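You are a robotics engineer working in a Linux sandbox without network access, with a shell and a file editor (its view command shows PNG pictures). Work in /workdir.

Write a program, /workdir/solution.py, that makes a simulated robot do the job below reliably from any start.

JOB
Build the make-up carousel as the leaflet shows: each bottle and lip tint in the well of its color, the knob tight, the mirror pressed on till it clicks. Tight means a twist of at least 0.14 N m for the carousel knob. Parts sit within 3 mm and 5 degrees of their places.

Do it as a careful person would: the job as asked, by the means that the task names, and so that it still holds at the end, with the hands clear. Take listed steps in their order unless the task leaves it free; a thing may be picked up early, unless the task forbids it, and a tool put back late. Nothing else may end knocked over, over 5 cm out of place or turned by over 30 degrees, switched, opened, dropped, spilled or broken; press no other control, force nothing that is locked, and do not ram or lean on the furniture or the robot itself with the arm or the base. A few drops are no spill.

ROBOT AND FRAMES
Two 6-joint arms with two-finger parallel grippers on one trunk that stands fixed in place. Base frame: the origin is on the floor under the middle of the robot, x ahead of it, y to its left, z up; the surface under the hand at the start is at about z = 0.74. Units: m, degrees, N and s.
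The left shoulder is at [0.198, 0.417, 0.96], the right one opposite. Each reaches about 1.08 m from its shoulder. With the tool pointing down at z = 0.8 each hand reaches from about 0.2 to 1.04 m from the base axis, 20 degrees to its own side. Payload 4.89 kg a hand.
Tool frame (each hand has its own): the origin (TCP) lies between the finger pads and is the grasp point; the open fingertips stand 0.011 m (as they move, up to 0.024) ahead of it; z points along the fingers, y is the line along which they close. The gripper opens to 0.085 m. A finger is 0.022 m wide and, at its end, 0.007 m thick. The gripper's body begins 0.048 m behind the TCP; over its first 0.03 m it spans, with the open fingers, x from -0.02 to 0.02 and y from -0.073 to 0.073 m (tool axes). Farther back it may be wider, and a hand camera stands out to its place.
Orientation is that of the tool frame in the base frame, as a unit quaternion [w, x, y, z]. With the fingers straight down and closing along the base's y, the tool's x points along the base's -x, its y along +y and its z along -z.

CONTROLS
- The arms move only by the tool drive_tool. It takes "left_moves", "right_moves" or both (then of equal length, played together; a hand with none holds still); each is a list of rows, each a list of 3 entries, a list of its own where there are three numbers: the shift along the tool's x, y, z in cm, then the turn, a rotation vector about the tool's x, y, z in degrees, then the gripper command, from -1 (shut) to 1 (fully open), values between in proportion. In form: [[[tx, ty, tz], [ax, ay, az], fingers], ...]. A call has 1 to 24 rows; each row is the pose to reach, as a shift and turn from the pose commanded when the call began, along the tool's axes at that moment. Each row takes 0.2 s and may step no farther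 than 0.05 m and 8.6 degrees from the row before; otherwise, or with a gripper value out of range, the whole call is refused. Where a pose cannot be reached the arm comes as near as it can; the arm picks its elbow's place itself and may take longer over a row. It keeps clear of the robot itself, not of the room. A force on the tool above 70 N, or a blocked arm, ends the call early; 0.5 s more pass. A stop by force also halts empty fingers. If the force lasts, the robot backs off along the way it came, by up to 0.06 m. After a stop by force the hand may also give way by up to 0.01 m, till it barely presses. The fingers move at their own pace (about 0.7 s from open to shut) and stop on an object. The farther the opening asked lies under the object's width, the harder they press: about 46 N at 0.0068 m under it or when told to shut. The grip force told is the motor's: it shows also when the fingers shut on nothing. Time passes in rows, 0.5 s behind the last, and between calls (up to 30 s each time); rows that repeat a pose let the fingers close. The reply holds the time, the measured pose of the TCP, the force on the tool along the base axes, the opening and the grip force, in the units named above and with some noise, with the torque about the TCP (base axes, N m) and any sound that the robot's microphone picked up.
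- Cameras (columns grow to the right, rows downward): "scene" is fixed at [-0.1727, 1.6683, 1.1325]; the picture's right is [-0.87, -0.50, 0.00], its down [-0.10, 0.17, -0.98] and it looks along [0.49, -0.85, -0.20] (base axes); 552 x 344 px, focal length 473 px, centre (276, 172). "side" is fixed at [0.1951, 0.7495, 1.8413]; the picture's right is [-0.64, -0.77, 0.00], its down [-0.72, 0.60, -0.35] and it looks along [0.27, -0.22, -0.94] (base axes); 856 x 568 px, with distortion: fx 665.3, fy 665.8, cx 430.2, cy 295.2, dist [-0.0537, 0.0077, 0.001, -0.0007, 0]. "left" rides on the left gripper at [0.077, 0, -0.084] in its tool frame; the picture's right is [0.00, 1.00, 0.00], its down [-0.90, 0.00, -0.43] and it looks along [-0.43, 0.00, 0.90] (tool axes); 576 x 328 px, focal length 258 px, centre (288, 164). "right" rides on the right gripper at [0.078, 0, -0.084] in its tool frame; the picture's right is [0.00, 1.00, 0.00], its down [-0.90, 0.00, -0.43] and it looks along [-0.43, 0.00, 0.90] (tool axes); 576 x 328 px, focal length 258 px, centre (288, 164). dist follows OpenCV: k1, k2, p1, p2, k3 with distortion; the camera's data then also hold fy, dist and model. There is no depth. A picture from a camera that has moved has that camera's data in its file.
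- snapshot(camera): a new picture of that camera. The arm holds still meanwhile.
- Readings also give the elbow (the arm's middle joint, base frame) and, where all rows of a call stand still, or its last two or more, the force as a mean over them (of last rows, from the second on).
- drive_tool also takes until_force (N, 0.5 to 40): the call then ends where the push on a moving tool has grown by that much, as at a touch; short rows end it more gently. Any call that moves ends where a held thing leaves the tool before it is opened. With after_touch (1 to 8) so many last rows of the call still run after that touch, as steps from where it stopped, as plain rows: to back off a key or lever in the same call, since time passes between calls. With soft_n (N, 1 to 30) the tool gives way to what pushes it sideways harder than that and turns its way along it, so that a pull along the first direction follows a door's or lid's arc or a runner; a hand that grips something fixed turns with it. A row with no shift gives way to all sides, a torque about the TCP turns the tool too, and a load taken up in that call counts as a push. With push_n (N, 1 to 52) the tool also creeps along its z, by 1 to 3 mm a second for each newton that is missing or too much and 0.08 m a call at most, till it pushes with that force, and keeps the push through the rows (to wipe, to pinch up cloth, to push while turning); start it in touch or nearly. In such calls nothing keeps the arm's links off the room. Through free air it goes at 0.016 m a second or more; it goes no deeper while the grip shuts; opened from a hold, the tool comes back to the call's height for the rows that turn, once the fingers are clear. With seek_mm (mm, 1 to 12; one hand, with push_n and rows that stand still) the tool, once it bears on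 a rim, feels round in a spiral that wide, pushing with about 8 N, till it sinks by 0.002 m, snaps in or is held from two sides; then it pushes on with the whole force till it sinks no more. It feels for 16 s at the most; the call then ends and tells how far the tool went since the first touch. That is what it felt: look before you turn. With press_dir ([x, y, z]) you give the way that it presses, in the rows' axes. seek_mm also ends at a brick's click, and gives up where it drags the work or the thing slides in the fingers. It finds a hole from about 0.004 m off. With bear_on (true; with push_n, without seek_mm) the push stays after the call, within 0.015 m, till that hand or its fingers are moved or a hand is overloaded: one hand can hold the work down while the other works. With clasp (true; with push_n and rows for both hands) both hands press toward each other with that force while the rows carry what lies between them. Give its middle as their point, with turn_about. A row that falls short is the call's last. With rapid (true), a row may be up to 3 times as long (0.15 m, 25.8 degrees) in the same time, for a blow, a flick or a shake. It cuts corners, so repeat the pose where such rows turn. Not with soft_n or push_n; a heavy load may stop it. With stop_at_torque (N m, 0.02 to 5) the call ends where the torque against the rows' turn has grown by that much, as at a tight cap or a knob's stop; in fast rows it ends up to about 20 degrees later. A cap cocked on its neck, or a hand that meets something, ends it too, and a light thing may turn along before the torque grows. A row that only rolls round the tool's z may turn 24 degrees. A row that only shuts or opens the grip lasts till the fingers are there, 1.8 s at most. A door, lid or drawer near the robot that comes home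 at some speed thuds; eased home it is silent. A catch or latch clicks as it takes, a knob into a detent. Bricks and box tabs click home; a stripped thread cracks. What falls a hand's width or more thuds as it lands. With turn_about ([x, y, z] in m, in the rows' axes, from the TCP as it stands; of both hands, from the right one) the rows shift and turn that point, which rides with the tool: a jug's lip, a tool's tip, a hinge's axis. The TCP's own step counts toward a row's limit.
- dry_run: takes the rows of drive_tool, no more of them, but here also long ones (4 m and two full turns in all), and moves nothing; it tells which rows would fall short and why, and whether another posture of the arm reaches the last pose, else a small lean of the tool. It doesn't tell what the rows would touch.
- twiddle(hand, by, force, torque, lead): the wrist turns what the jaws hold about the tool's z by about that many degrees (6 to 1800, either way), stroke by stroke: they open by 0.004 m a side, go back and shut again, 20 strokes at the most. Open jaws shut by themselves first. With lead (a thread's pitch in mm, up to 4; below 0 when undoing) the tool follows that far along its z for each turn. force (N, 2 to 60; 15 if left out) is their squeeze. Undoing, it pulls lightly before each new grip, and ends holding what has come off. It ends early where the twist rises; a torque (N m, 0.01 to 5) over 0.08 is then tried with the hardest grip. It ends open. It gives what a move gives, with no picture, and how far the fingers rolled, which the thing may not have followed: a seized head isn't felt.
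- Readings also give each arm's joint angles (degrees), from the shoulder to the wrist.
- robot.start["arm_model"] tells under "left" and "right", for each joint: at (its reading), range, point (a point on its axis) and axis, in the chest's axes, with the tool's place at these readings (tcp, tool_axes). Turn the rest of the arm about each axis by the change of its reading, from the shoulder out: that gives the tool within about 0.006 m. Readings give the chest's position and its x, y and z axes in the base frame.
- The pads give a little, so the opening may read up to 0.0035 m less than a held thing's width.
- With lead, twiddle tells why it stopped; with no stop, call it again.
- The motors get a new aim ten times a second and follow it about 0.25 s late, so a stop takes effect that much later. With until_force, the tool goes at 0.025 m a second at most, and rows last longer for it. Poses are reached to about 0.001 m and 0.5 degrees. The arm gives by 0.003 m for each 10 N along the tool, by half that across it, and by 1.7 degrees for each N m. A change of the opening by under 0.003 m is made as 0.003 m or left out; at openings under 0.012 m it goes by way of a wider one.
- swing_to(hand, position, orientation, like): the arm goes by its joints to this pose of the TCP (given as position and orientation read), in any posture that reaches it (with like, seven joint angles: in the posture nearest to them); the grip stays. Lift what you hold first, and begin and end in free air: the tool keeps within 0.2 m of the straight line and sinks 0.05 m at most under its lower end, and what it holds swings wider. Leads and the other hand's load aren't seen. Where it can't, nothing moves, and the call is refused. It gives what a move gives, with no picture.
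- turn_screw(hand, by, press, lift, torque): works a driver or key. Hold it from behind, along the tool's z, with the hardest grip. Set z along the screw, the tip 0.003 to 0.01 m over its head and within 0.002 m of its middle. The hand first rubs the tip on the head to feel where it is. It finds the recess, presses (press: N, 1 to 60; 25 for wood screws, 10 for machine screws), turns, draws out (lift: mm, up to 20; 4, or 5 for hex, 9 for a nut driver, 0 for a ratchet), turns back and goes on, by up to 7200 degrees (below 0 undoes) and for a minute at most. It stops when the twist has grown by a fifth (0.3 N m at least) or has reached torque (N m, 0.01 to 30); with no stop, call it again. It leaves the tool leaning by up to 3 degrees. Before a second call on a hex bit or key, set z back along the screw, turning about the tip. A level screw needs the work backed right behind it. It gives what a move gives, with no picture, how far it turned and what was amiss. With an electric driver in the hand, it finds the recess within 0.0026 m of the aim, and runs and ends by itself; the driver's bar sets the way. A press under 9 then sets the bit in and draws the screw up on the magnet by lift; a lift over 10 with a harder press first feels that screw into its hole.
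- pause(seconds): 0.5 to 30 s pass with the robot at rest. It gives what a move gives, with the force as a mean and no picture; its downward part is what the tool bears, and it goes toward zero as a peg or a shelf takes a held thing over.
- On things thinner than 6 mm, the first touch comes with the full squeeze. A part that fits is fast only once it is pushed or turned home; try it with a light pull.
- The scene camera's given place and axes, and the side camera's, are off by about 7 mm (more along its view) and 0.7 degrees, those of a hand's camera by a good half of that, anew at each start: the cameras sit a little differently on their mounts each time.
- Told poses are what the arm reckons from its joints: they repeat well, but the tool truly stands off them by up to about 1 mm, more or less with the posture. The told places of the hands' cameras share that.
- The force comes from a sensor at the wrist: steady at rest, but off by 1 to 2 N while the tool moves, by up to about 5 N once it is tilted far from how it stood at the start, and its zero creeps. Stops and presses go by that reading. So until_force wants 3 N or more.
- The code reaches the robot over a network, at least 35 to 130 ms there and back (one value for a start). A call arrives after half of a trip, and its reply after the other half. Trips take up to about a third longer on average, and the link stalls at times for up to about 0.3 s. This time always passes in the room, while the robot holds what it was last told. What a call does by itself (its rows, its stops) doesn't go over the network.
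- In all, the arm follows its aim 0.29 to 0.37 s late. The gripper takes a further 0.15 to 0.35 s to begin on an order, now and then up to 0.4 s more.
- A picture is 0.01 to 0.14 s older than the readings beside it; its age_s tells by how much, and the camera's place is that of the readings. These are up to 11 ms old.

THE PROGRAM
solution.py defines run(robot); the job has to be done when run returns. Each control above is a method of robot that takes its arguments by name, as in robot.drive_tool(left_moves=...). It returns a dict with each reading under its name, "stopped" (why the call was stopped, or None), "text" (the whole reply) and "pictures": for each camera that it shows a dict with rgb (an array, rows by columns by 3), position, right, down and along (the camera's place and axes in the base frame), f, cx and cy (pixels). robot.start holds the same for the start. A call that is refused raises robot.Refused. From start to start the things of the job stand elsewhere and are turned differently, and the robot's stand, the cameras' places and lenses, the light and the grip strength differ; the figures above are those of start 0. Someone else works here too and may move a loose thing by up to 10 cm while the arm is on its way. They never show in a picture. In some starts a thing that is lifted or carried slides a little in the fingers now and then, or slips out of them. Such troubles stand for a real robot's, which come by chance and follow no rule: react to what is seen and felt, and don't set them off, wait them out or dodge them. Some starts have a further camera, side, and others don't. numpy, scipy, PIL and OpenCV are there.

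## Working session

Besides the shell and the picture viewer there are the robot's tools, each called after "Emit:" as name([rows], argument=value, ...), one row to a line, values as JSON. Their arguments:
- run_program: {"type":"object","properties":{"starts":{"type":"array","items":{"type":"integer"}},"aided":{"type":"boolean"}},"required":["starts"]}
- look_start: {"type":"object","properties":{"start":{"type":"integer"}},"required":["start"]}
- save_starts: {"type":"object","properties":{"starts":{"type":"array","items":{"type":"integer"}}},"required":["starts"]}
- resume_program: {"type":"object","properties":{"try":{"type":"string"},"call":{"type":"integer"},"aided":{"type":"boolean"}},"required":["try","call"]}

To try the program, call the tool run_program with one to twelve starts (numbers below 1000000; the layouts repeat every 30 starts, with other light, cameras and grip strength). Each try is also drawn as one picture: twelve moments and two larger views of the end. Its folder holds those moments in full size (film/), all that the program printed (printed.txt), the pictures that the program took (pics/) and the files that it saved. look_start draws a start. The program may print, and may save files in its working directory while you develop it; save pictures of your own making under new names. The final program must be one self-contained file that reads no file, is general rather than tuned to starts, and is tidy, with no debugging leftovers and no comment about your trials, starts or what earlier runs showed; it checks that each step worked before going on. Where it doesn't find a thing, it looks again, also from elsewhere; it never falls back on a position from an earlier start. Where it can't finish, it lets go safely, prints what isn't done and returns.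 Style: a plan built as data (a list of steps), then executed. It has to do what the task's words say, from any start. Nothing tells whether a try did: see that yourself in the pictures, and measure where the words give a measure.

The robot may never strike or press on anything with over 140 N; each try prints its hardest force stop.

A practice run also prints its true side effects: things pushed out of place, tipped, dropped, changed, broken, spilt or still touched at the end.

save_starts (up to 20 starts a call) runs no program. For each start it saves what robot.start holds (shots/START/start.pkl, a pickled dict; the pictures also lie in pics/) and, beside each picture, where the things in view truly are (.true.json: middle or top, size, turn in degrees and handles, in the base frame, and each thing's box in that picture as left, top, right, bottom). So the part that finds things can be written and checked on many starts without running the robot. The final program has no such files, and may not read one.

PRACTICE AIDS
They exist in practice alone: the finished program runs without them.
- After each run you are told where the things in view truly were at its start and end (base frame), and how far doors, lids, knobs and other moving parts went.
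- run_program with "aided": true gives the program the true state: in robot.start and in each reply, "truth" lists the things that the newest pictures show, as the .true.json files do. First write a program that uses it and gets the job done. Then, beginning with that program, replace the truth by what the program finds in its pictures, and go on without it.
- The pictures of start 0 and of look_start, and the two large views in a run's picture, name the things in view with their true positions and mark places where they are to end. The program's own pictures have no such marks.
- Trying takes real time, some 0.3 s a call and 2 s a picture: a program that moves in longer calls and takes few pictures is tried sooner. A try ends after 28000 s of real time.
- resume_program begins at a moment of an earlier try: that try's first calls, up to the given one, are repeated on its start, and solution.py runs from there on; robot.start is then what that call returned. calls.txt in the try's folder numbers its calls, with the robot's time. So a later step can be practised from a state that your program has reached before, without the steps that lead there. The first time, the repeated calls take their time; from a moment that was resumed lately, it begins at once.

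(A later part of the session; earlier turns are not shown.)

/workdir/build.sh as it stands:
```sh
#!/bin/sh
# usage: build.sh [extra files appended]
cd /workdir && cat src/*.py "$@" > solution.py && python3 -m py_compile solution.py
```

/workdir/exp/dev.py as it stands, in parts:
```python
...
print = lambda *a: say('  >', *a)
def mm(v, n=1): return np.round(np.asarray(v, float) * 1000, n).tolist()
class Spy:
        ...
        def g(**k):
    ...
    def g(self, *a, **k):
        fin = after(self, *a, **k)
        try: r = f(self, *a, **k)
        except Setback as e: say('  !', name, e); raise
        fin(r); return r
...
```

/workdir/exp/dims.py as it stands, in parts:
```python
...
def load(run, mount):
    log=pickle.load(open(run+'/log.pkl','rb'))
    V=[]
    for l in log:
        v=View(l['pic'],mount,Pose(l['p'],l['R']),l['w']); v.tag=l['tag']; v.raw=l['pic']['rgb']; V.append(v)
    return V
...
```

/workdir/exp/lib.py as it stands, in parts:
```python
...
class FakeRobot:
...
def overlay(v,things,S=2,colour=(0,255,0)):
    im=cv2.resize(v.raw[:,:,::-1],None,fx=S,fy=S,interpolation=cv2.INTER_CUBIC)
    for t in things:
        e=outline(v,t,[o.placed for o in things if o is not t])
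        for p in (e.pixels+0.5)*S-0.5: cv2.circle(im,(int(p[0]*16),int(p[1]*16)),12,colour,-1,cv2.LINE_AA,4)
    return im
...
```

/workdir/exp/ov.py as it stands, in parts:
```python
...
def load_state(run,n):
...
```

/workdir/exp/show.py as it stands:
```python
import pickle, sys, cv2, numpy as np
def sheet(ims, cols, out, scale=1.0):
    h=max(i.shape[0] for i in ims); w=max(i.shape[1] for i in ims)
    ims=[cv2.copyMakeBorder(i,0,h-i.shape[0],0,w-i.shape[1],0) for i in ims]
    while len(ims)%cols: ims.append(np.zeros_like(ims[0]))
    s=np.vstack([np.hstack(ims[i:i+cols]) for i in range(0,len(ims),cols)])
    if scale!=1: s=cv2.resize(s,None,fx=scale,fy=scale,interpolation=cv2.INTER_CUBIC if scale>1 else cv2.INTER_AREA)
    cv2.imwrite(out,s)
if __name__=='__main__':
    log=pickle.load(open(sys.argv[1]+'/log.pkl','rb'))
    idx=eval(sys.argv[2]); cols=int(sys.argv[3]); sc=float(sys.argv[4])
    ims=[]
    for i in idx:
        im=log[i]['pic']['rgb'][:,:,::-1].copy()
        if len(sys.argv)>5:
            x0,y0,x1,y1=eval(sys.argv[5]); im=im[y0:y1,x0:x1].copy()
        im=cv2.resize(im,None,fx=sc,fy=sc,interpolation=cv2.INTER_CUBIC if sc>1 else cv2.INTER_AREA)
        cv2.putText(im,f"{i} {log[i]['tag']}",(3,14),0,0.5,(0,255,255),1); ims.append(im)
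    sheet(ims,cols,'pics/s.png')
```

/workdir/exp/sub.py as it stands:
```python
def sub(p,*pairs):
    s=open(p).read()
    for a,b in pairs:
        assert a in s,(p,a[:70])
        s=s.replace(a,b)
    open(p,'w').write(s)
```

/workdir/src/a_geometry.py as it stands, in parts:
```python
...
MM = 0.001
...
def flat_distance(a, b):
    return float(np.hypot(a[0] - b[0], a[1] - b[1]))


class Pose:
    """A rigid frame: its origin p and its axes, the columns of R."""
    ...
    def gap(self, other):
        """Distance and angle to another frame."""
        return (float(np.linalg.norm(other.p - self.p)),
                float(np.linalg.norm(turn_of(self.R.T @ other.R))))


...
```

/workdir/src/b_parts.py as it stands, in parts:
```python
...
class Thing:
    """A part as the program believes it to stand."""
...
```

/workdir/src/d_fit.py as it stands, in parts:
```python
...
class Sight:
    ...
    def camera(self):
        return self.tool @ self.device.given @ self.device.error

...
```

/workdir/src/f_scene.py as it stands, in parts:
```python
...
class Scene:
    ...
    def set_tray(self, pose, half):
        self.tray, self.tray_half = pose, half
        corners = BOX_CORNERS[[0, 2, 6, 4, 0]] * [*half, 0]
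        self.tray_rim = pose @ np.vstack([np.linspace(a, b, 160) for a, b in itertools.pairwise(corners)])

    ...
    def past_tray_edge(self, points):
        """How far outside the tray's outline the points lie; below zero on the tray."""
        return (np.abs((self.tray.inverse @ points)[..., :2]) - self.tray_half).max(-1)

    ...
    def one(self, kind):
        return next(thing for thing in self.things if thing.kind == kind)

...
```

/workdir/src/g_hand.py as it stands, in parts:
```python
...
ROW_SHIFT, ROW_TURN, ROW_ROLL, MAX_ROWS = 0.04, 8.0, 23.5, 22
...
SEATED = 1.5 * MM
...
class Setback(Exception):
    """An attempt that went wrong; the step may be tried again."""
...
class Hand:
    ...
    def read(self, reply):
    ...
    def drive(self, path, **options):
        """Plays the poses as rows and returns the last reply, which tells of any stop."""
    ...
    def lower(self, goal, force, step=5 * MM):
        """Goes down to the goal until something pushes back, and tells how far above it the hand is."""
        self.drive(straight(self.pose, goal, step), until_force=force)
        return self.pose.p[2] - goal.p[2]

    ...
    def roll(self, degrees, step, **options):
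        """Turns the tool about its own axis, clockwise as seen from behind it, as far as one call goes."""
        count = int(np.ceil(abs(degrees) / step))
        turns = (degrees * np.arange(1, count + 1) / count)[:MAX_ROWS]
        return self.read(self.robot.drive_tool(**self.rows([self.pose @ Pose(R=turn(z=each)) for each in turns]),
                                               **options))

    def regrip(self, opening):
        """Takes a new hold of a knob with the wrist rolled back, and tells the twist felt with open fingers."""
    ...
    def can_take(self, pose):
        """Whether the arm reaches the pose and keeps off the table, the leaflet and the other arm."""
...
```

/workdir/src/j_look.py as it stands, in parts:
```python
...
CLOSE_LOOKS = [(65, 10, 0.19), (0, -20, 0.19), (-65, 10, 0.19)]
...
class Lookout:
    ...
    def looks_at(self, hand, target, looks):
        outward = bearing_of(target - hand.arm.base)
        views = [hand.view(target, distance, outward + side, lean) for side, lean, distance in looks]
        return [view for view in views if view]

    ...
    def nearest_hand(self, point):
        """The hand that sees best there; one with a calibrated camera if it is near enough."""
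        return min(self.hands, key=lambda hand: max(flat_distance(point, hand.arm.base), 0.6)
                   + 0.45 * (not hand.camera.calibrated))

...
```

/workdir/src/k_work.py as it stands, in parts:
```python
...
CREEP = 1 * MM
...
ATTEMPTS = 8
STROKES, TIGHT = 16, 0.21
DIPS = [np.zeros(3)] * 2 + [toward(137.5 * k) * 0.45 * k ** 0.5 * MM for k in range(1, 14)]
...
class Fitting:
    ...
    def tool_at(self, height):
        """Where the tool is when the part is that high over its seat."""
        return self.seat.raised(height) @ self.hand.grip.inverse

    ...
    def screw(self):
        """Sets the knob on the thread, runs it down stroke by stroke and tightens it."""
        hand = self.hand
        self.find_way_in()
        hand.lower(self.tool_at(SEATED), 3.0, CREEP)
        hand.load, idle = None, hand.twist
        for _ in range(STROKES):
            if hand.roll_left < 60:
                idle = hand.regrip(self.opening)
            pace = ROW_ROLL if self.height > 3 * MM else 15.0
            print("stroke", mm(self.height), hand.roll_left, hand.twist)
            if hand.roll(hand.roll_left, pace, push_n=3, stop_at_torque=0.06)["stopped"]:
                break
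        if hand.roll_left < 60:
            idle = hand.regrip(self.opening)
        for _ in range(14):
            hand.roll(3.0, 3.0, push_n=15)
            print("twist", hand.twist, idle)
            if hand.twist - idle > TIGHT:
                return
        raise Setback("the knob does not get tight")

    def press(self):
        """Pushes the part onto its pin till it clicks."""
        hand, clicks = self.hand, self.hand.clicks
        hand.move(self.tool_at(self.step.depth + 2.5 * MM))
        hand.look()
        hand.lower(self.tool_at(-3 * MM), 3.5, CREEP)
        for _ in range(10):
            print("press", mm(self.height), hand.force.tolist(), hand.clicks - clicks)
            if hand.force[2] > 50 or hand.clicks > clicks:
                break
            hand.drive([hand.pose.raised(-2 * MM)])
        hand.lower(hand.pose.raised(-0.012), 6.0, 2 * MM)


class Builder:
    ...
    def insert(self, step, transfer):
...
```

```bash
cd /workdir/exp; export OMP_NUM_THREADS=1 OPENBLAS_NUM_THREADS=1; ls ../runs/024_start1/st | tail -2; cat > q.py <<'E'
from ov import *
ims=[]
for run,n in (('021_start1',47),('024_start1',len(os.listdir('/workdir/runs/024_start1/st')))):
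    v,T,S=load_state(run,n); print(v.tool.p*1e3, v.load.pose.p*1e3, [t.pose.p[2] for t in T if t.kind in('foot','small tier')])
    im=overlay(v,[v.load],4); x0,y0,x1,y1=np.array((218,40,358,170))*4; ims.append(im[y0:y1,x0:x1].copy())
sheet(ims,2,'/workdir/pics/a.png')
E
sed -i '1a import os' q.py; python q.py; grep -n "take\|#29\|#28" ../runs/021_start1/log.txt | tail -6
```

```text
011.pkl
012.pkl
[772.9 159.  941.3] [772.30545864 159.25317115 911.5746132 ] [np.float64(0.8570957576838232), np.float64(0.7483408701383407)]
[772.8 159.2 942.4] [772.89207674 159.00173227 912.90575609] [np.float64(0.8573159945264129), np.float64(0.7483408701383407)]
3:  take #137 red bottle left c1 lean -0 world 0/0 tip [0.0, 0.0, 42.0] gap 6
22:  take #163 spacer left c8 lean 22 world 23/22 tip [0.0, -0.0, 27.0] gap 6
44:  take #195 small tier left c3 lean -0 world 0/0 tip [0.0, 0.0, 17.0] gap 6
66:  take #227 washer left c17 lean -0 world 0/0 tip [0.0, 0.0, -1.0] gap 6
88:  take #267 knob left c15 lean -0 world 0/0 tip [0.0, 0.0, 6.0] gap 6
99:    #291 drive {'until_force': 5.0} z=942.0 F=[-0.5, 1.0, -0.2] w=29.7 | 
```

View /workdir/pics/a.png

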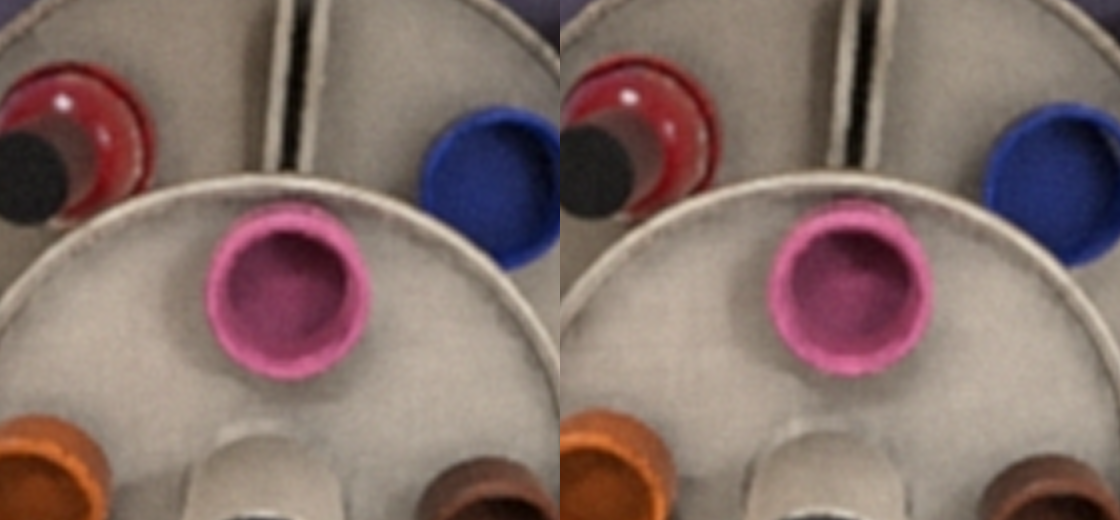

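```bash
cd /workdir; python3 - <<'E'
import sys; sys.path.insert(0,'exp')
from sub import sub
sub('src/k_work.py',('''            if hand.twist - idle > TIGHT:
                return
''','''            if hand.twist - idle > TIGHT:
                hand.drive([hand.pose] * 4, push_n=1)
                return
'''))
E
./build.sh exp/dev.py
```

```text
(no output)
```

Emit:
resume_program(try="021_start1", call=258, aided=true)

```text
start 1: the program ran to its end; ended at 432 s after 57 calls; force stops 0; side effects: mc knob is still touched; picture: runs/026_start1/film.png
truly, at the start (base frame, m): carousel foot middle [0.774, 0.16, 0.829], turned -135.0 degrees; turntable bearing middle [0.735, 0.388, 0.752], turned -163.0 degrees; large carousel tier middle [0.95, 0.315, 0.765], turned -135.0 degrees; carousel divider middle [0.509, -0.064, 0.773], turned -135.0 degrees; carousel divider middle [0.535, -0.089, 0.773], turned -135.0 degrees; carousel divider middle [0.56, -0.115, 0.773], turned -135.0 degrees; carousel divider middle [0.585, -0.14, 0.773], turned -135.0 degrees; red nail lacquer middle [0.675, 0.244, 0.779], turned 154.0 degrees; teal nail lacquer middle [0.887, 0.516, 0.779], turned 167.0 degrees; yellow nail lacquer middle [0.716, 0.283, 0.779], turned -133.0 degrees; blue nail lacquer middle [0.876, 0.439, 0.779], turned -135.0 degrees; carousel spacer middle [0.561, 0.006, 0.771], turned -160.0 degrees; small carousel tier middle [0.682, -0.003, 0.767], turned -135.0 degrees; pink lip tint middle [0.387, 0.017, 0.781], turned 138.0 degrees; orange lip tint middle [0.615, 0.273, 0.781], turned 146.0 degrees; purple lip tint middle [0.438, 0.074, 0.781], turned -111.0 degrees
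truly, at the end (base frame, m): carousel foot middle [0.774, 0.16, 0.829], turned -135.0 degrees; large carousel tier middle [0.773, 0.16, 0.794], turned 161.0 degrees; carousel divider middle [0.509, -0.064, 0.773], turned -135.0 degrees; carousel divider middle [0.535, -0.089, 0.773], turned -135.0 degrees; carousel divider middle [0.56, -0.115, 0.773], turned -135.0 degrees; carousel divider middle [0.586, -0.14, 0.773], turned -135.0 degrees; red nail lacquer middle [0.714, 0.133, 0.813], turned 134.0 degrees; teal nail lacquer middle [0.887, 0.516, 0.779], turned 167.0 degrees; yellow nail lacquer middle [0.716, 0.283, 0.779], turned -133.0 degrees; blue nail lacquer middle [0.876, 0.439, 0.779], turned -135.0 degrees; carousel spacer middle [0.774, 0.16, 0.834], turned -143.0 degrees; small carousel tier middle [0.774, 0.16, 0.876], turned 161.0 degrees; pink lip tint middle [0.388, 0.017, 0.781], turned 138.0 degrees; orange lip tint middle [0.615, 0.273, 0.781], turned 146.0 degrees; purple lip tint middle [0.438, 0.074, 0.781], turned -111.0 degrees; brown lip tint middle [0.821, 0.282, 0.781], turned -60.0 degrees
EXC get tight")
<run_path>.Setback: the knob does not get tight
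```

```bash
cd /workdir; ./lg 026 200 | grep -v "merits\|push_n': 3\|^seen" | tail -90
```

```text
take #267 knob left c15 lean -0 world 0/0 tip [0,0,6.0] gap 6
#276 uf7.0 z=778.6 F=[-0.2,0.5,0.4] w=41.6 | 
load 0.66 [-0.04,-0.03,-0.38] [0,0,0] w29.7
load 0.63 [-0.02,0.02,0.05] [0,0,0] w29.7
host small tier 0.69 [-0.2,-0.01,-0.24] [0,0,-0.1]
#291 uf5.0 z=942.1 F=[-0.7,0.7,-0.5] w=29.7 | 
load 0.64 [-0.01,0.02,0.08] [0,0,0] w29.7
host small tier 0.69 [0.04,0.05,0.09] [0,0,0]
#294 uf3.5 z=934.9 F=[-0.2,0.3,1.0] w=29.3 | r 8: TOUCH
#295 uf3.0 z=934.9 F=[0.2,0.5,0.5] w=29.3 | r 4: TOUCH
> stroke 9.5 161.5 0
> stroke 9.3 330.0 -0.03
#302 {'push_n': 15 z=934.5 F=[-2.3,1.3,11.3] w=29.7 | 
> twist 0.01 -0.02
#303 {'push_n': 15 z=934.5 F=[-2.9,1.9,13.3] w=29.7 | 
> twist 0.03 -0.02
#304 {'push_n': 15 z=934.5 F=[-3.4,1.8,15.2] w=29.7 | 
> twist 0.01 -0.02
#305 {'push_n': 15 z=934.5 F=[-3.3,1.7,15.1] w=29.7 | 
> twist 0.03 -0.02
#306 {'push_n': 15 z=934.4 F=[-3.5,1.8,14.9] w=29.7 | 
> twist 0.02 -0.02
#307 {'push_n': 15 z=934.4 F=[-3.2,1.8,14.7] w=29.7 | 
> twist 0 -0.02
#308 {'push_n': 15 z=934.4 F=[-3.9,2.0,15.3] w=29.7 | 
> twist 0.04 -0.02
#309 {'push_n': 15 z=934.4 F=[-3.5,1.8,15.0] w=29.7 | 
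> twist 0 -0.02
#310 {'push_n': 15 z=934.4 F=[-4.1,2.0,15.0] w=29.7 | 
> twist 0.03 -0.02
#311 {'push_n': 15 z=934.4 F=[-3.4,1.4,13.2] w=29.7 | 
> twist 0.01 -0.02
#312 {'push_n': 15 z=934.3 F=[-3.6,1.9,15.2] w=29.7 | 
> twist 0 -0.02
#313 {'push_n': 15 z=934.3 F=[-3.5,1.8,15.2] w=29.7 | 
> twist 0.03 -0.02
#314 {'push_n': 15 z=934.3 F=[-3.0,1.5,15.3] w=29.7 | 
> twist 0.02 -0.02
#315 {'push_n': 15 z=934.3 F=[-5.2,1.8,15.6] w=29.7 | 
> twist -0.02 -0.02
! perform the knob does not get tight

END t=432 cpu=4 wall=145 {'dry_run': 1,'drive_tool': 135,'snapshot': 5}
```

```bash
cd /workdir; python3 - <<'E'
import sys,re; sys.path.insert(0,'exp')
from sub import sub
s=open('src/k_work.py').read()
a=s.index('        hand.lower(self.tool_at(SEATED), 3.0, CREEP)'); b=s.index('    def press(self):')
s=s[:a]+'''        hand.lower(self.tool_at(SEATED), 3.0, CREEP)
        hand.load = None
        for _ in range(STROKES):
            if hand.roll_left < 60:
                hand.regrip(self.opening)
            pace = ROW_ROLL if self.height > 4 * MM else 15.0
            print("stroke", mm(self.height), hand.roll_left, hand.twist)
            if hand.roll(hand.roll_left, pace, push_n=3, stop_at_torque=0.08)["stopped"] and self.tighten():
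                return
        raise Setback("the knob does not get tight")

    def tighten(self):
        """Turns on in small steps while the twist grows, bearing down so that the foot stays; tells if it is tight."""
        hand = self.hand
        idle = hand.regrip(self.opening)
        for count in range(16):
            hand.roll(3.0, 3.0, push_n=15)
            twist = hand.twist - idle
            print("twist", hand.twist, idle)
            if twist > TIGHT or twist < 0.01 * (count - 2):
                break
        hand.drive([hand.pose] * 4, push_n=1)
        return twist > TIGHT

'''+s[b:]
open('src/k_work.py','w').write(s)
sub('src/g_hand.py',("count = int(np.ceil(abs(degrees) / step))","count = max(1, int(np.ceil(abs(degrees) / step)))"))
sub('src/k_work.py',("STROKES, TIGHT = 16, 0.21","STROKES, TIGHT = 20, 0.21"))
E
./build.sh exp/dev.py
```

```text
(no output)
```

Emit:
resume_program(try="021_start1", call=258, aided=true)

```text
start 1: the program ran to its end; ended at 699 s after 214 calls; force stops 0; side effects: none; picture: runs/027_start1/film.png
truly, at the start (base frame, m): carousel foot middle [0.774, 0.16, 0.829], turned -135.0 degrees; turntable bearing middle [0.735, 0.388, 0.752], turned -163.0 degrees; large carousel tier middle [0.95, 0.315, 0.765], turned -135.0 degrees; carousel divider middle [0.509, -0.064, 0.773], turned -135.0 degrees; carousel divider middle [0.535, -0.089, 0.773], turned -135.0 degrees; carousel divider middle [0.56, -0.115, 0.773], turned -135.0 degrees; carousel divider middle [0.585, -0.14, 0.773], turned -135.0 degrees; red nail lacquer middle [0.675, 0.244, 0.779], turned 154.0 degrees; teal nail lacquer middle [0.887, 0.516, 0.779], turned 167.0 degrees; yellow nail lacquer middle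 [0.716, 0.283, 0.779], turned -133.0 degrees; blue nail lacquer middle [0.876, 0.439, 0.779], turned -135.0 degrees; carousel spacer middle [0.561, 0.006, 0.771], turned -160.0 degrees; small carousel tier middle [0.682, -0.003, 0.767], turned -135.0 degrees; pink lip tint middle [0.387, 0.017, 0.781], turned 138.0 degrees; orange lip tint middle [0.615, 0.273, 0.781], turned 146.0 degrees; purple lip tint middle [0.438, 0.074, 0.781], turned -111.0 degrees
truly, at the end (base frame, m): carousel foot middle [0.774, 0.16, 0.829], turned -136.0 degrees; large carousel tier middle [0.774, 0.16, 0.794], turned 160.0 degrees; carousel divider middle [0.509, -0.064, 0.773], turned -135.0 degrees; carousel divider middle [0.534, -0.089, 0.773], turned -135.0 degrees; carousel divider middle [0.56, -0.115, 0.773], turned -135.0 degrees; carousel divider middle [0.585, -0.14, 0.773], turned -135.0 degrees; red nail lacquer middle [0.715, 0.133, 0.813], turned 135.0 degrees; teal nail lacquer middle [0.887, 0.516, 0.779], turned 167.0 degrees; yellow nail lacquer middle [0.716, 0.283, 0.779], turned -133.0 degrees; blue nail lacquer middle [0.876, 0.439, 0.779], turned -135.0 degrees; carousel spacer middle [0.774, 0.16, 0.834], turned -143.0 degrees; small carousel tier middle [0.774, 0.16, 0.876], turned 161.0 degrees; pink lip tint middle [0.739, 0.172, 0.895], turned 163.0 degrees; orange lip tint middle [0.762, 0.124, 0.895], turned -159.0 degrees; purple lip tint middle [0.81, 0.148, 0.895], turned -83.0 degrees; brown lip tint middle [0.786, 0.197, 0.895], turned -4.0 degrees
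EXC ")
<run_path>.Setback: the mirror is no longer where it was
```

```bash
cd /workdir; ./lg 027 200 | grep -v "merits\|push_n': \|^seen" | tail -90
```

```text
#291 uf5.0 z=940.3 F=[-0.6,0.6,-0.2] w=29.3 | 
load 0.64 [-0.04,0.03,-0.07] [0,0,0] w29.3
host small tier 0.69 [-0.01,-0.02,0.02] [0,0,0]
#294 uf3.5 z=934.9 F=[-0.5,0.6,-0.2] w=29.3 | r 7: TOUCH
load 0.66 [-0.01,-0.09,0.06] [0,0,0] w29.3
host small tier 0.71 [-0.11,-0.22,0.25] [0,0,-0.1]
#298 uf3.5 z=935.0 F=[-0.6,1.5,0.1] w=29.3 | r 6: TOUCH
load 0.63 [-0.02,0.18,0.08] [0,0,0] w29.3
host small tier 0.71 [0.16,0.51,-0.05] [0,0,0.1]
#302 uf3.5 z=935.0 F=[1.8,-2.1,0.3] w=29.3 | r 7: TOUCH
load 0.64 [-0.03,-0.13,0.02] [0,0,0] w29.3
host small tier 0.72 [-0.11,-0.08,0.2] [0,0,0]
#306 uf3.5 z=935.1 F=[0,1.7,-0.1] w=29.3 | r 7: TOUCH
load 0.64 [-0.02,0.06,0.01] [0,0,0] w29.3
host small tier 0.71 [-0.26,0.1,-0.02] [0,0,0]
#310 uf3.5 z=935.2 F=[-3.1,-0.1,0.2] w=29.3 | r 6: TOUCH
load 0.64 [0.02,-0.01,0.45] [0,0,0] w29.3
host small tier 0.72 [0.1,-0.51,-0.17] [0,0,0.1]
#314 uf3.5 z=935.2 F=[0.1,0.8,0.2] w=29.7 | r 7: TOUCH
load 0.62 [-0.04,-0.01,-0.24] [0,0,0] w29.7
host small tier 0.73 [0.31,-0.06,0.03] [0,0,0]
#318 uf3.5 z=935.5 F=[-1.1,1.6,-2.4] w=29.7 | r 7: TOUCH
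load 0.63 [0.03,-0.02,0.66] [0,0,0] w29.7
host small tier 0.73 [-0.81,-0.03,-0.12] [0,0,-0.2]
#322 uf3.5 z=935.5 F=[0.5,-0.4,0] w=29.7 | r 7: TOUCH
#323 uf3.0 z=935.5 F=[0.1,0.5,0.6] w=29.7 | r 4: TOUCH
> stroke 10.0 161.4 0
> stroke 9.4 329.8 -0.04
> stroke 8.2 329.9 -0.02
> stroke 7.0 329.8 -0.01
> stroke 5.6 329.7 -0.02
> stroke 4.7 329.9 -0.01
> stroke 3.8 330.0 -0.02
> twist 0.12 -0.01
> twist 0.13 -0.01
> twist 0.16 -0.01
> twist 0.19 -0.01
> twist 0.23 -0.01
CP 14 call 367 t=547 cpu=10 pic=19 pink tint
take #367 pink tint left c1 lean -0 world 0/0 tip [0,0,46.0] gap 6
#377 uf7.0 z=819.4 F=[-1.1,1.3,0.5] w=30.4 | 
load 0.75 [-0.07,0.49,-0.46] [0,0,0] w17.6
load 0.67 [-0.08,-0.03,-0.02] [0,0,0.1] w17.6
host small tier 0.62 [0.53,0.4,-0.26] [0,0,0.7]
#387 uf5.0 z=946.6 F=[-0.6,1.1,-0.3] w=17.6 | 
load 0.64 [-0.02,-0.04,-0.07] [0,0,0] w17.6
host small tier 0.63 [0.02,-0.16,-0.02] [0,0,0.2]
#390 uf3.5 z=937.9 F=[-0.3,1.1,0.2] w=17.6 | 
#391 uf3.5 z=931.1 F=[-0.5,1.1,0.9] w=17.6 | r 9: TOUCH
> pink tint left -0.9
CP 15 call 394 t=589 cpu=15 pic=26 orange tint
take #394 orange tint left c2 lean -0 world 0/0 tip [0,0,46.0] gap 6
#403 uf7.0 z=820.8 F=[-0.6,0.9,-0.1] w=29.9 | 
load 0.72 [-0.05,0.19,-0.21] [0,0,-0.1] w18.0
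load 0.71 [-0.03,-0.15,0.27] [0,0,0] w18.0
host small tier 0.62 [-0.09,-0.25,-0.13] [0,0,-0.1]
#413 uf5.0 z=947.6 F=[-1.2,0.8,0.3] w=18.0 | 
load 0.73 [-0.01,0,-0.11] [0,0,0] w18.0
host small tier 0.65 [-0.07,-0.04,-0.05] [0,0,0]
#416 uf3.5 z=938.8 F=[-0.7,0.9,0.1] w=18.0 | 
#417 uf3.5 z=931.3 F=[-0.3,1.0,0.7] w=18.0 | r 10: TOUCH
> orange tint left -1.5
CP 16 call 420 t=625 cpu=21 pic=33 purple tint
take #420 purple tint left c1 lean -0 world 0/0 tip [0,0,46.0] gap 6
#429 uf7.0 z=820.2 F=[-0.2,1.0,0.3] w=30.4 | 
load 0.75 [-0.04,0.2,0.2] [0,0,0] w17.6
load 0.75 [0,0.21,0.14] [0,0,0] w17.6
host small tier 0.68 [0.11,0.04,0.26] [0,0,-0.3]
#439 uf5.0 z=947.1 F=[-0.7,1.1,0.3] w=17.6 | 
load 0.63 [-0.01,0.07,0] [0,0,0] w17.6
host small tier 0.7 [-0.12,0.08,0.24] [0,0,-0.1]
#442 uf3.5 z=938.2 F=[-0.7,0.9,-0.1] w=17.6 | 
#443 uf3.5 z=931.1 F=[-0.8,1.2,2.8] w=17.6 | 
> purple tint left -1.2
CP 17 call 446 t=662 cpu=26 pic=40 brown tint
take #446 brown tint left c2 lean -0 world 0/0 tip [0,0,46.0] gap 6
#455 uf7.0 z=819.7 F=[-0.4,0.9,0.2] w=29.9 | 
load 0.68 [-0.04,-0.49,-0.31] [0,0,0] w18.0
load 0.66 [-0.01,0.34,0] [0,0,0] w18.0
host small tier 0.63 [-0.6,0.46,0.19] [0,0,-0.1]
#465 uf5.0 z=947.2 F=[-0.6,1.1,0.3] w=18.0 | 
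load 0.58 [-0.01,-0.19,-0.04] [0,0,0] w18.0
host small tier 0.62 [0.18,-0.28,0.13] [0,0,0.1]
#468 uf3.5 z=938.4 F=[-0.5,1.2,0.5] w=18.0 | 
#469 uf3.5 z=931.5 F=[-0.6,0.9,1.1] w=18.0 | r 9: TOUCH
> brown tint left -1.0
CP 18 call 472 t=699 cpu=33 pic=47 mirror
! accept the mirror is no longer where it was
! perform the mirror is no longer where it was
```

```bash
cd /workdir/exp; export OMP_NUM_THREADS=1 OPENBLAS_NUM_THREADS=1; ../lg 027 | tail -5; python ov.py 027 "[48,49,50,47]" 2 1.5
```

```text
CP 18 call 472 t=699 cpu=33 pic=47 mirror
seen mirror 0.00 [10.44,1.89,0.01] [0,0,0] t96
! accept the mirror is no longer where it was
! perform the mirror is no longer where it was
Traceback (most recent call last):
  File "/workdir/exp/ov.py", line 17, in <module>
    v,T,S=load_state(run,n); v.raw=(255*(v.raw/255.)**0.8).astype(np.uint8)
          ~~~~~~~~~~^^^^^^^
  File "/workdir/exp/ov.py", line 4, in load_state
    S=pickle.load(open(f'/workdir/runs/{run}/st/{n:03d}.pkl','rb'))
                  ~~~~^^^^^^^^^^^^^^^^^^^^^^^^^^^^^^^^^^^^^^^^^^^^
FileNotFoundError: [Errno 2] No such file or directory: '/workdir/runs/027_start1/st/048.pkl'
```

View /workdir/pics/a.png

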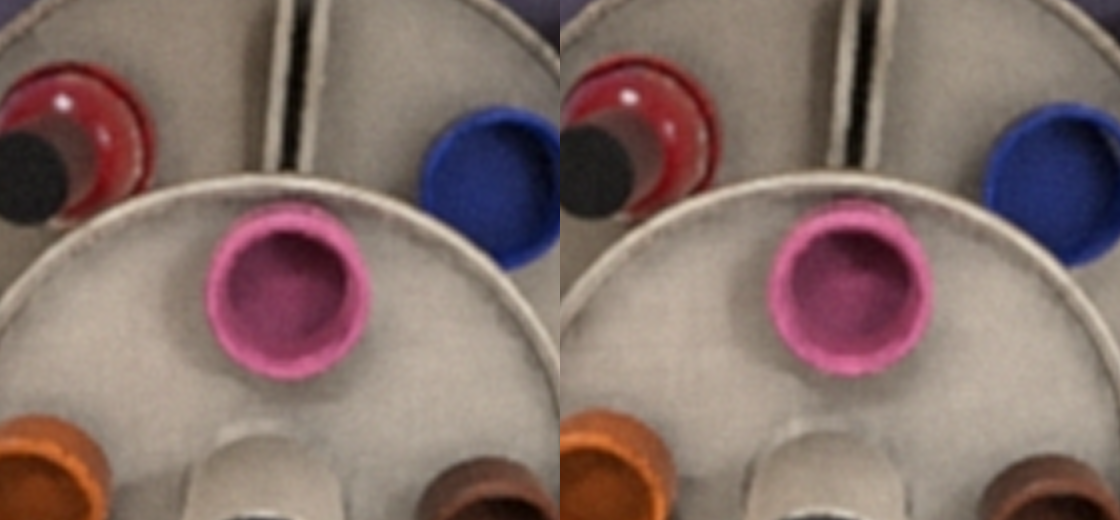

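```bash
cd /workdir/exp; export OMP_NUM_THREADS=1 OPENBLAS_NUM_THREADS=1; cat lib.py | head -40; tail -12 ../runs/027_start1/calls.txt
```

```text
import pickle,sys,glob,json,time
for f in sorted(glob.glob('/workdir/src/*.py')): exec(compile(open(f).read(),f,'exec'))
from show import sheet
class FakeRobot:
    class Refused(Exception): pass
    def __init__(s,n): s.start=pickle.load(open(f'/workdir/shots/{n%30}/start.pkl','rb'))
def truth(s): return json.load(open(f'/workdir/shots/{s%30}/pics/000_scene.true.json'))['things']
def runlog(s): return pickle.load(open(sorted(glob.glob(f'/workdir/runs/0*_start{s}/log.pkl'))[-1],'rb'))
def views_of(log,mounts=None):
    mounts=mounts or {'left':Pose(),'right':Pose()}; V=[]
    for l in log:
        v=View(l['pic'],Camera(mounts[l['cam']]),Pose(l['p'],l['R']),l['w']); v.tag=l['tag']; v.cam=l['cam']; v.raw=l['pic']['rgb']; V.append(v)
    return V
def pic_log(run):
    out=[]
    for f in sorted(glob.glob(run+'/pics/*.png')):
        n,cam=f.split('/')[-1][:-4].split('_')
        if n=='000' or cam not in('left','right'): continue
        pic=json.load(open(f[:-4]+'.json')); pic['rgb']=cv2.imread(f)[:,:,::-1].copy()
        ax=Rotation.from_matrix(np.array([pic['right'],pic['down'],pic['along']]).T).as_matrix()
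        tool=Pose(pic['position'],ax)@CAMERA_ON_TOOL.inverse
        out.append(dict(cam=cam,pic=pic,p=tool.p,R=tool.R,w=0.085,tag=''))
    return out
def survey_log(s):
    run=sorted(glob.glob(f'/workdir/runs/00[78]_start{s}'))[-1]; L=pic_log(run)
    k=0
    for l in L:
        if l['pic']['position'][2]>1.22: l['tag']='wide'
        else: l['tag']='survey' if k<8 else 'calib'; k+=1
    return L
STARTS=[0,2,4,5,6,7,8,9,10,12,13,15,16,17,25]
def scene_of(V):
    sc=Scene(); sc.set_tray(*find_tray([v for v in V if v.cam=='left'],sc.level)[:2]); sc.set_leaflet(*find_leaflet(sc,[v for v in V if v.cam=='left'])); return sc
def ortho(V,frame,half,pitch,z=0.0):
    g=level_grid(frame.raised(z),half,pitch); acc=np.zeros(g.shape); W=np.zeros(g.shape[:2])
    for v in V:
        px=v.project(g); w=v.contains(px)*(sample(v.uncovered(),px)>0.99)*unit(v.camera.p-g)[...,2]**60+1e-30
        b=w>W; acc[b]=sample(v.raw.astype(np.float32),px)[b]; W[b]=w[b]
    return acc[::-1,:,::-1].astype(np.uint8).copy()
NAMES={'carousel foot':'foot','turntable bearing':'bearing','large carousel tier':'large tier','carousel divider':'divider','carousel spacer':'spacer','small carousel tier':'small tier'}
461 677.5 s dry_run
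462 680.6 s drive_tool
463 680.6 s snapshot
464 684.7 s drive_tool
465 686.0 s drive_tool
466 686.1 s snapshot
467 690.3 s drive_tool
468 692.6 s drive_tool
469 695.4 s drive_tool
470 696.7 s drive_tool
471 698.2 s drive_tool
472 699.3 s pause
```

```bash
cd /workdir/exp; export OMP_NUM_THREADS=1 OPENBLAS_NUM_THREADS=1; cat >> lib.py <<'E'
def mm(v,n=1): return np.round(np.asarray(v,float)*1000,n).tolist()
def builder_at(run,name):
    """A Builder without a robot, in a saved state."""
    run=sorted(glob.glob('/workdir/runs/'+run+'*'))[0]; S=pickle.load(open(f'{run}/{name}.pkl','rb'))
    b=Builder(FakeRobot(int(run.split('start')[-1]))); sc=b.scene
    sc.things=[Thing(k,Pose(*p),s) for k,p,s,h in S['things']]
    for t,x in zip(sc.things,S['things']): t.host=None if x[3] is None else sc.things[x[3]]
    sc.set_tray(Pose(*S['tray'][0]),S['tray'][1]); sc.leaflet=S['leaflet']
    for h,(m,c,cal,asked,load,grip,pose,w) in zip(b.hands,S['hands']):
        h.camera.given,h.camera.error,h.camera.tray_colour,h.camera.calibrated,h.asked=Pose(*m[0]),Pose(*m[1]),c,cal,asked
        h.load,h.grip,h.pose,h.opening=None if load is None else sc.things[load],grip and Pose(*grip),Pose(*pose),w
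    return b
E
cat > q.py <<'E'
from lib import *
b=builder_at('027','cp18'); m=b.scene.one('mirror'); print(m.middle, m.pose.tilt, b.scene.past_tray_edge(m.middle))
h=b.lookout.nearest_hand(m.middle); print(h.side, flat_distance(m.middle,h.arm.base), h.pose.p, h.can_take(h.pose), h.partner.pose.gap(h.partner.rest))
h.reaches=lambda p:True; h.follow=lambda p:print('go',len(p)); h.look=lambda:1
r=h.route
def route(g): x=r(g); print('route',g.p.round(3),x is not None); return x
h.route=route
print(b.lookout.looks_at(h,m.middle,CLOSE_LOOKS))
E
python q.py | head -30
```

```text
[ 0.61891344 -0.0790732   0.75757103] 96.21329532358497 -0.05992976152865104
left 0.749230620280765 [0.7862 0.1961 0.9722] True (0.0004121309774707427, 0.2570143519913106)
[]
```

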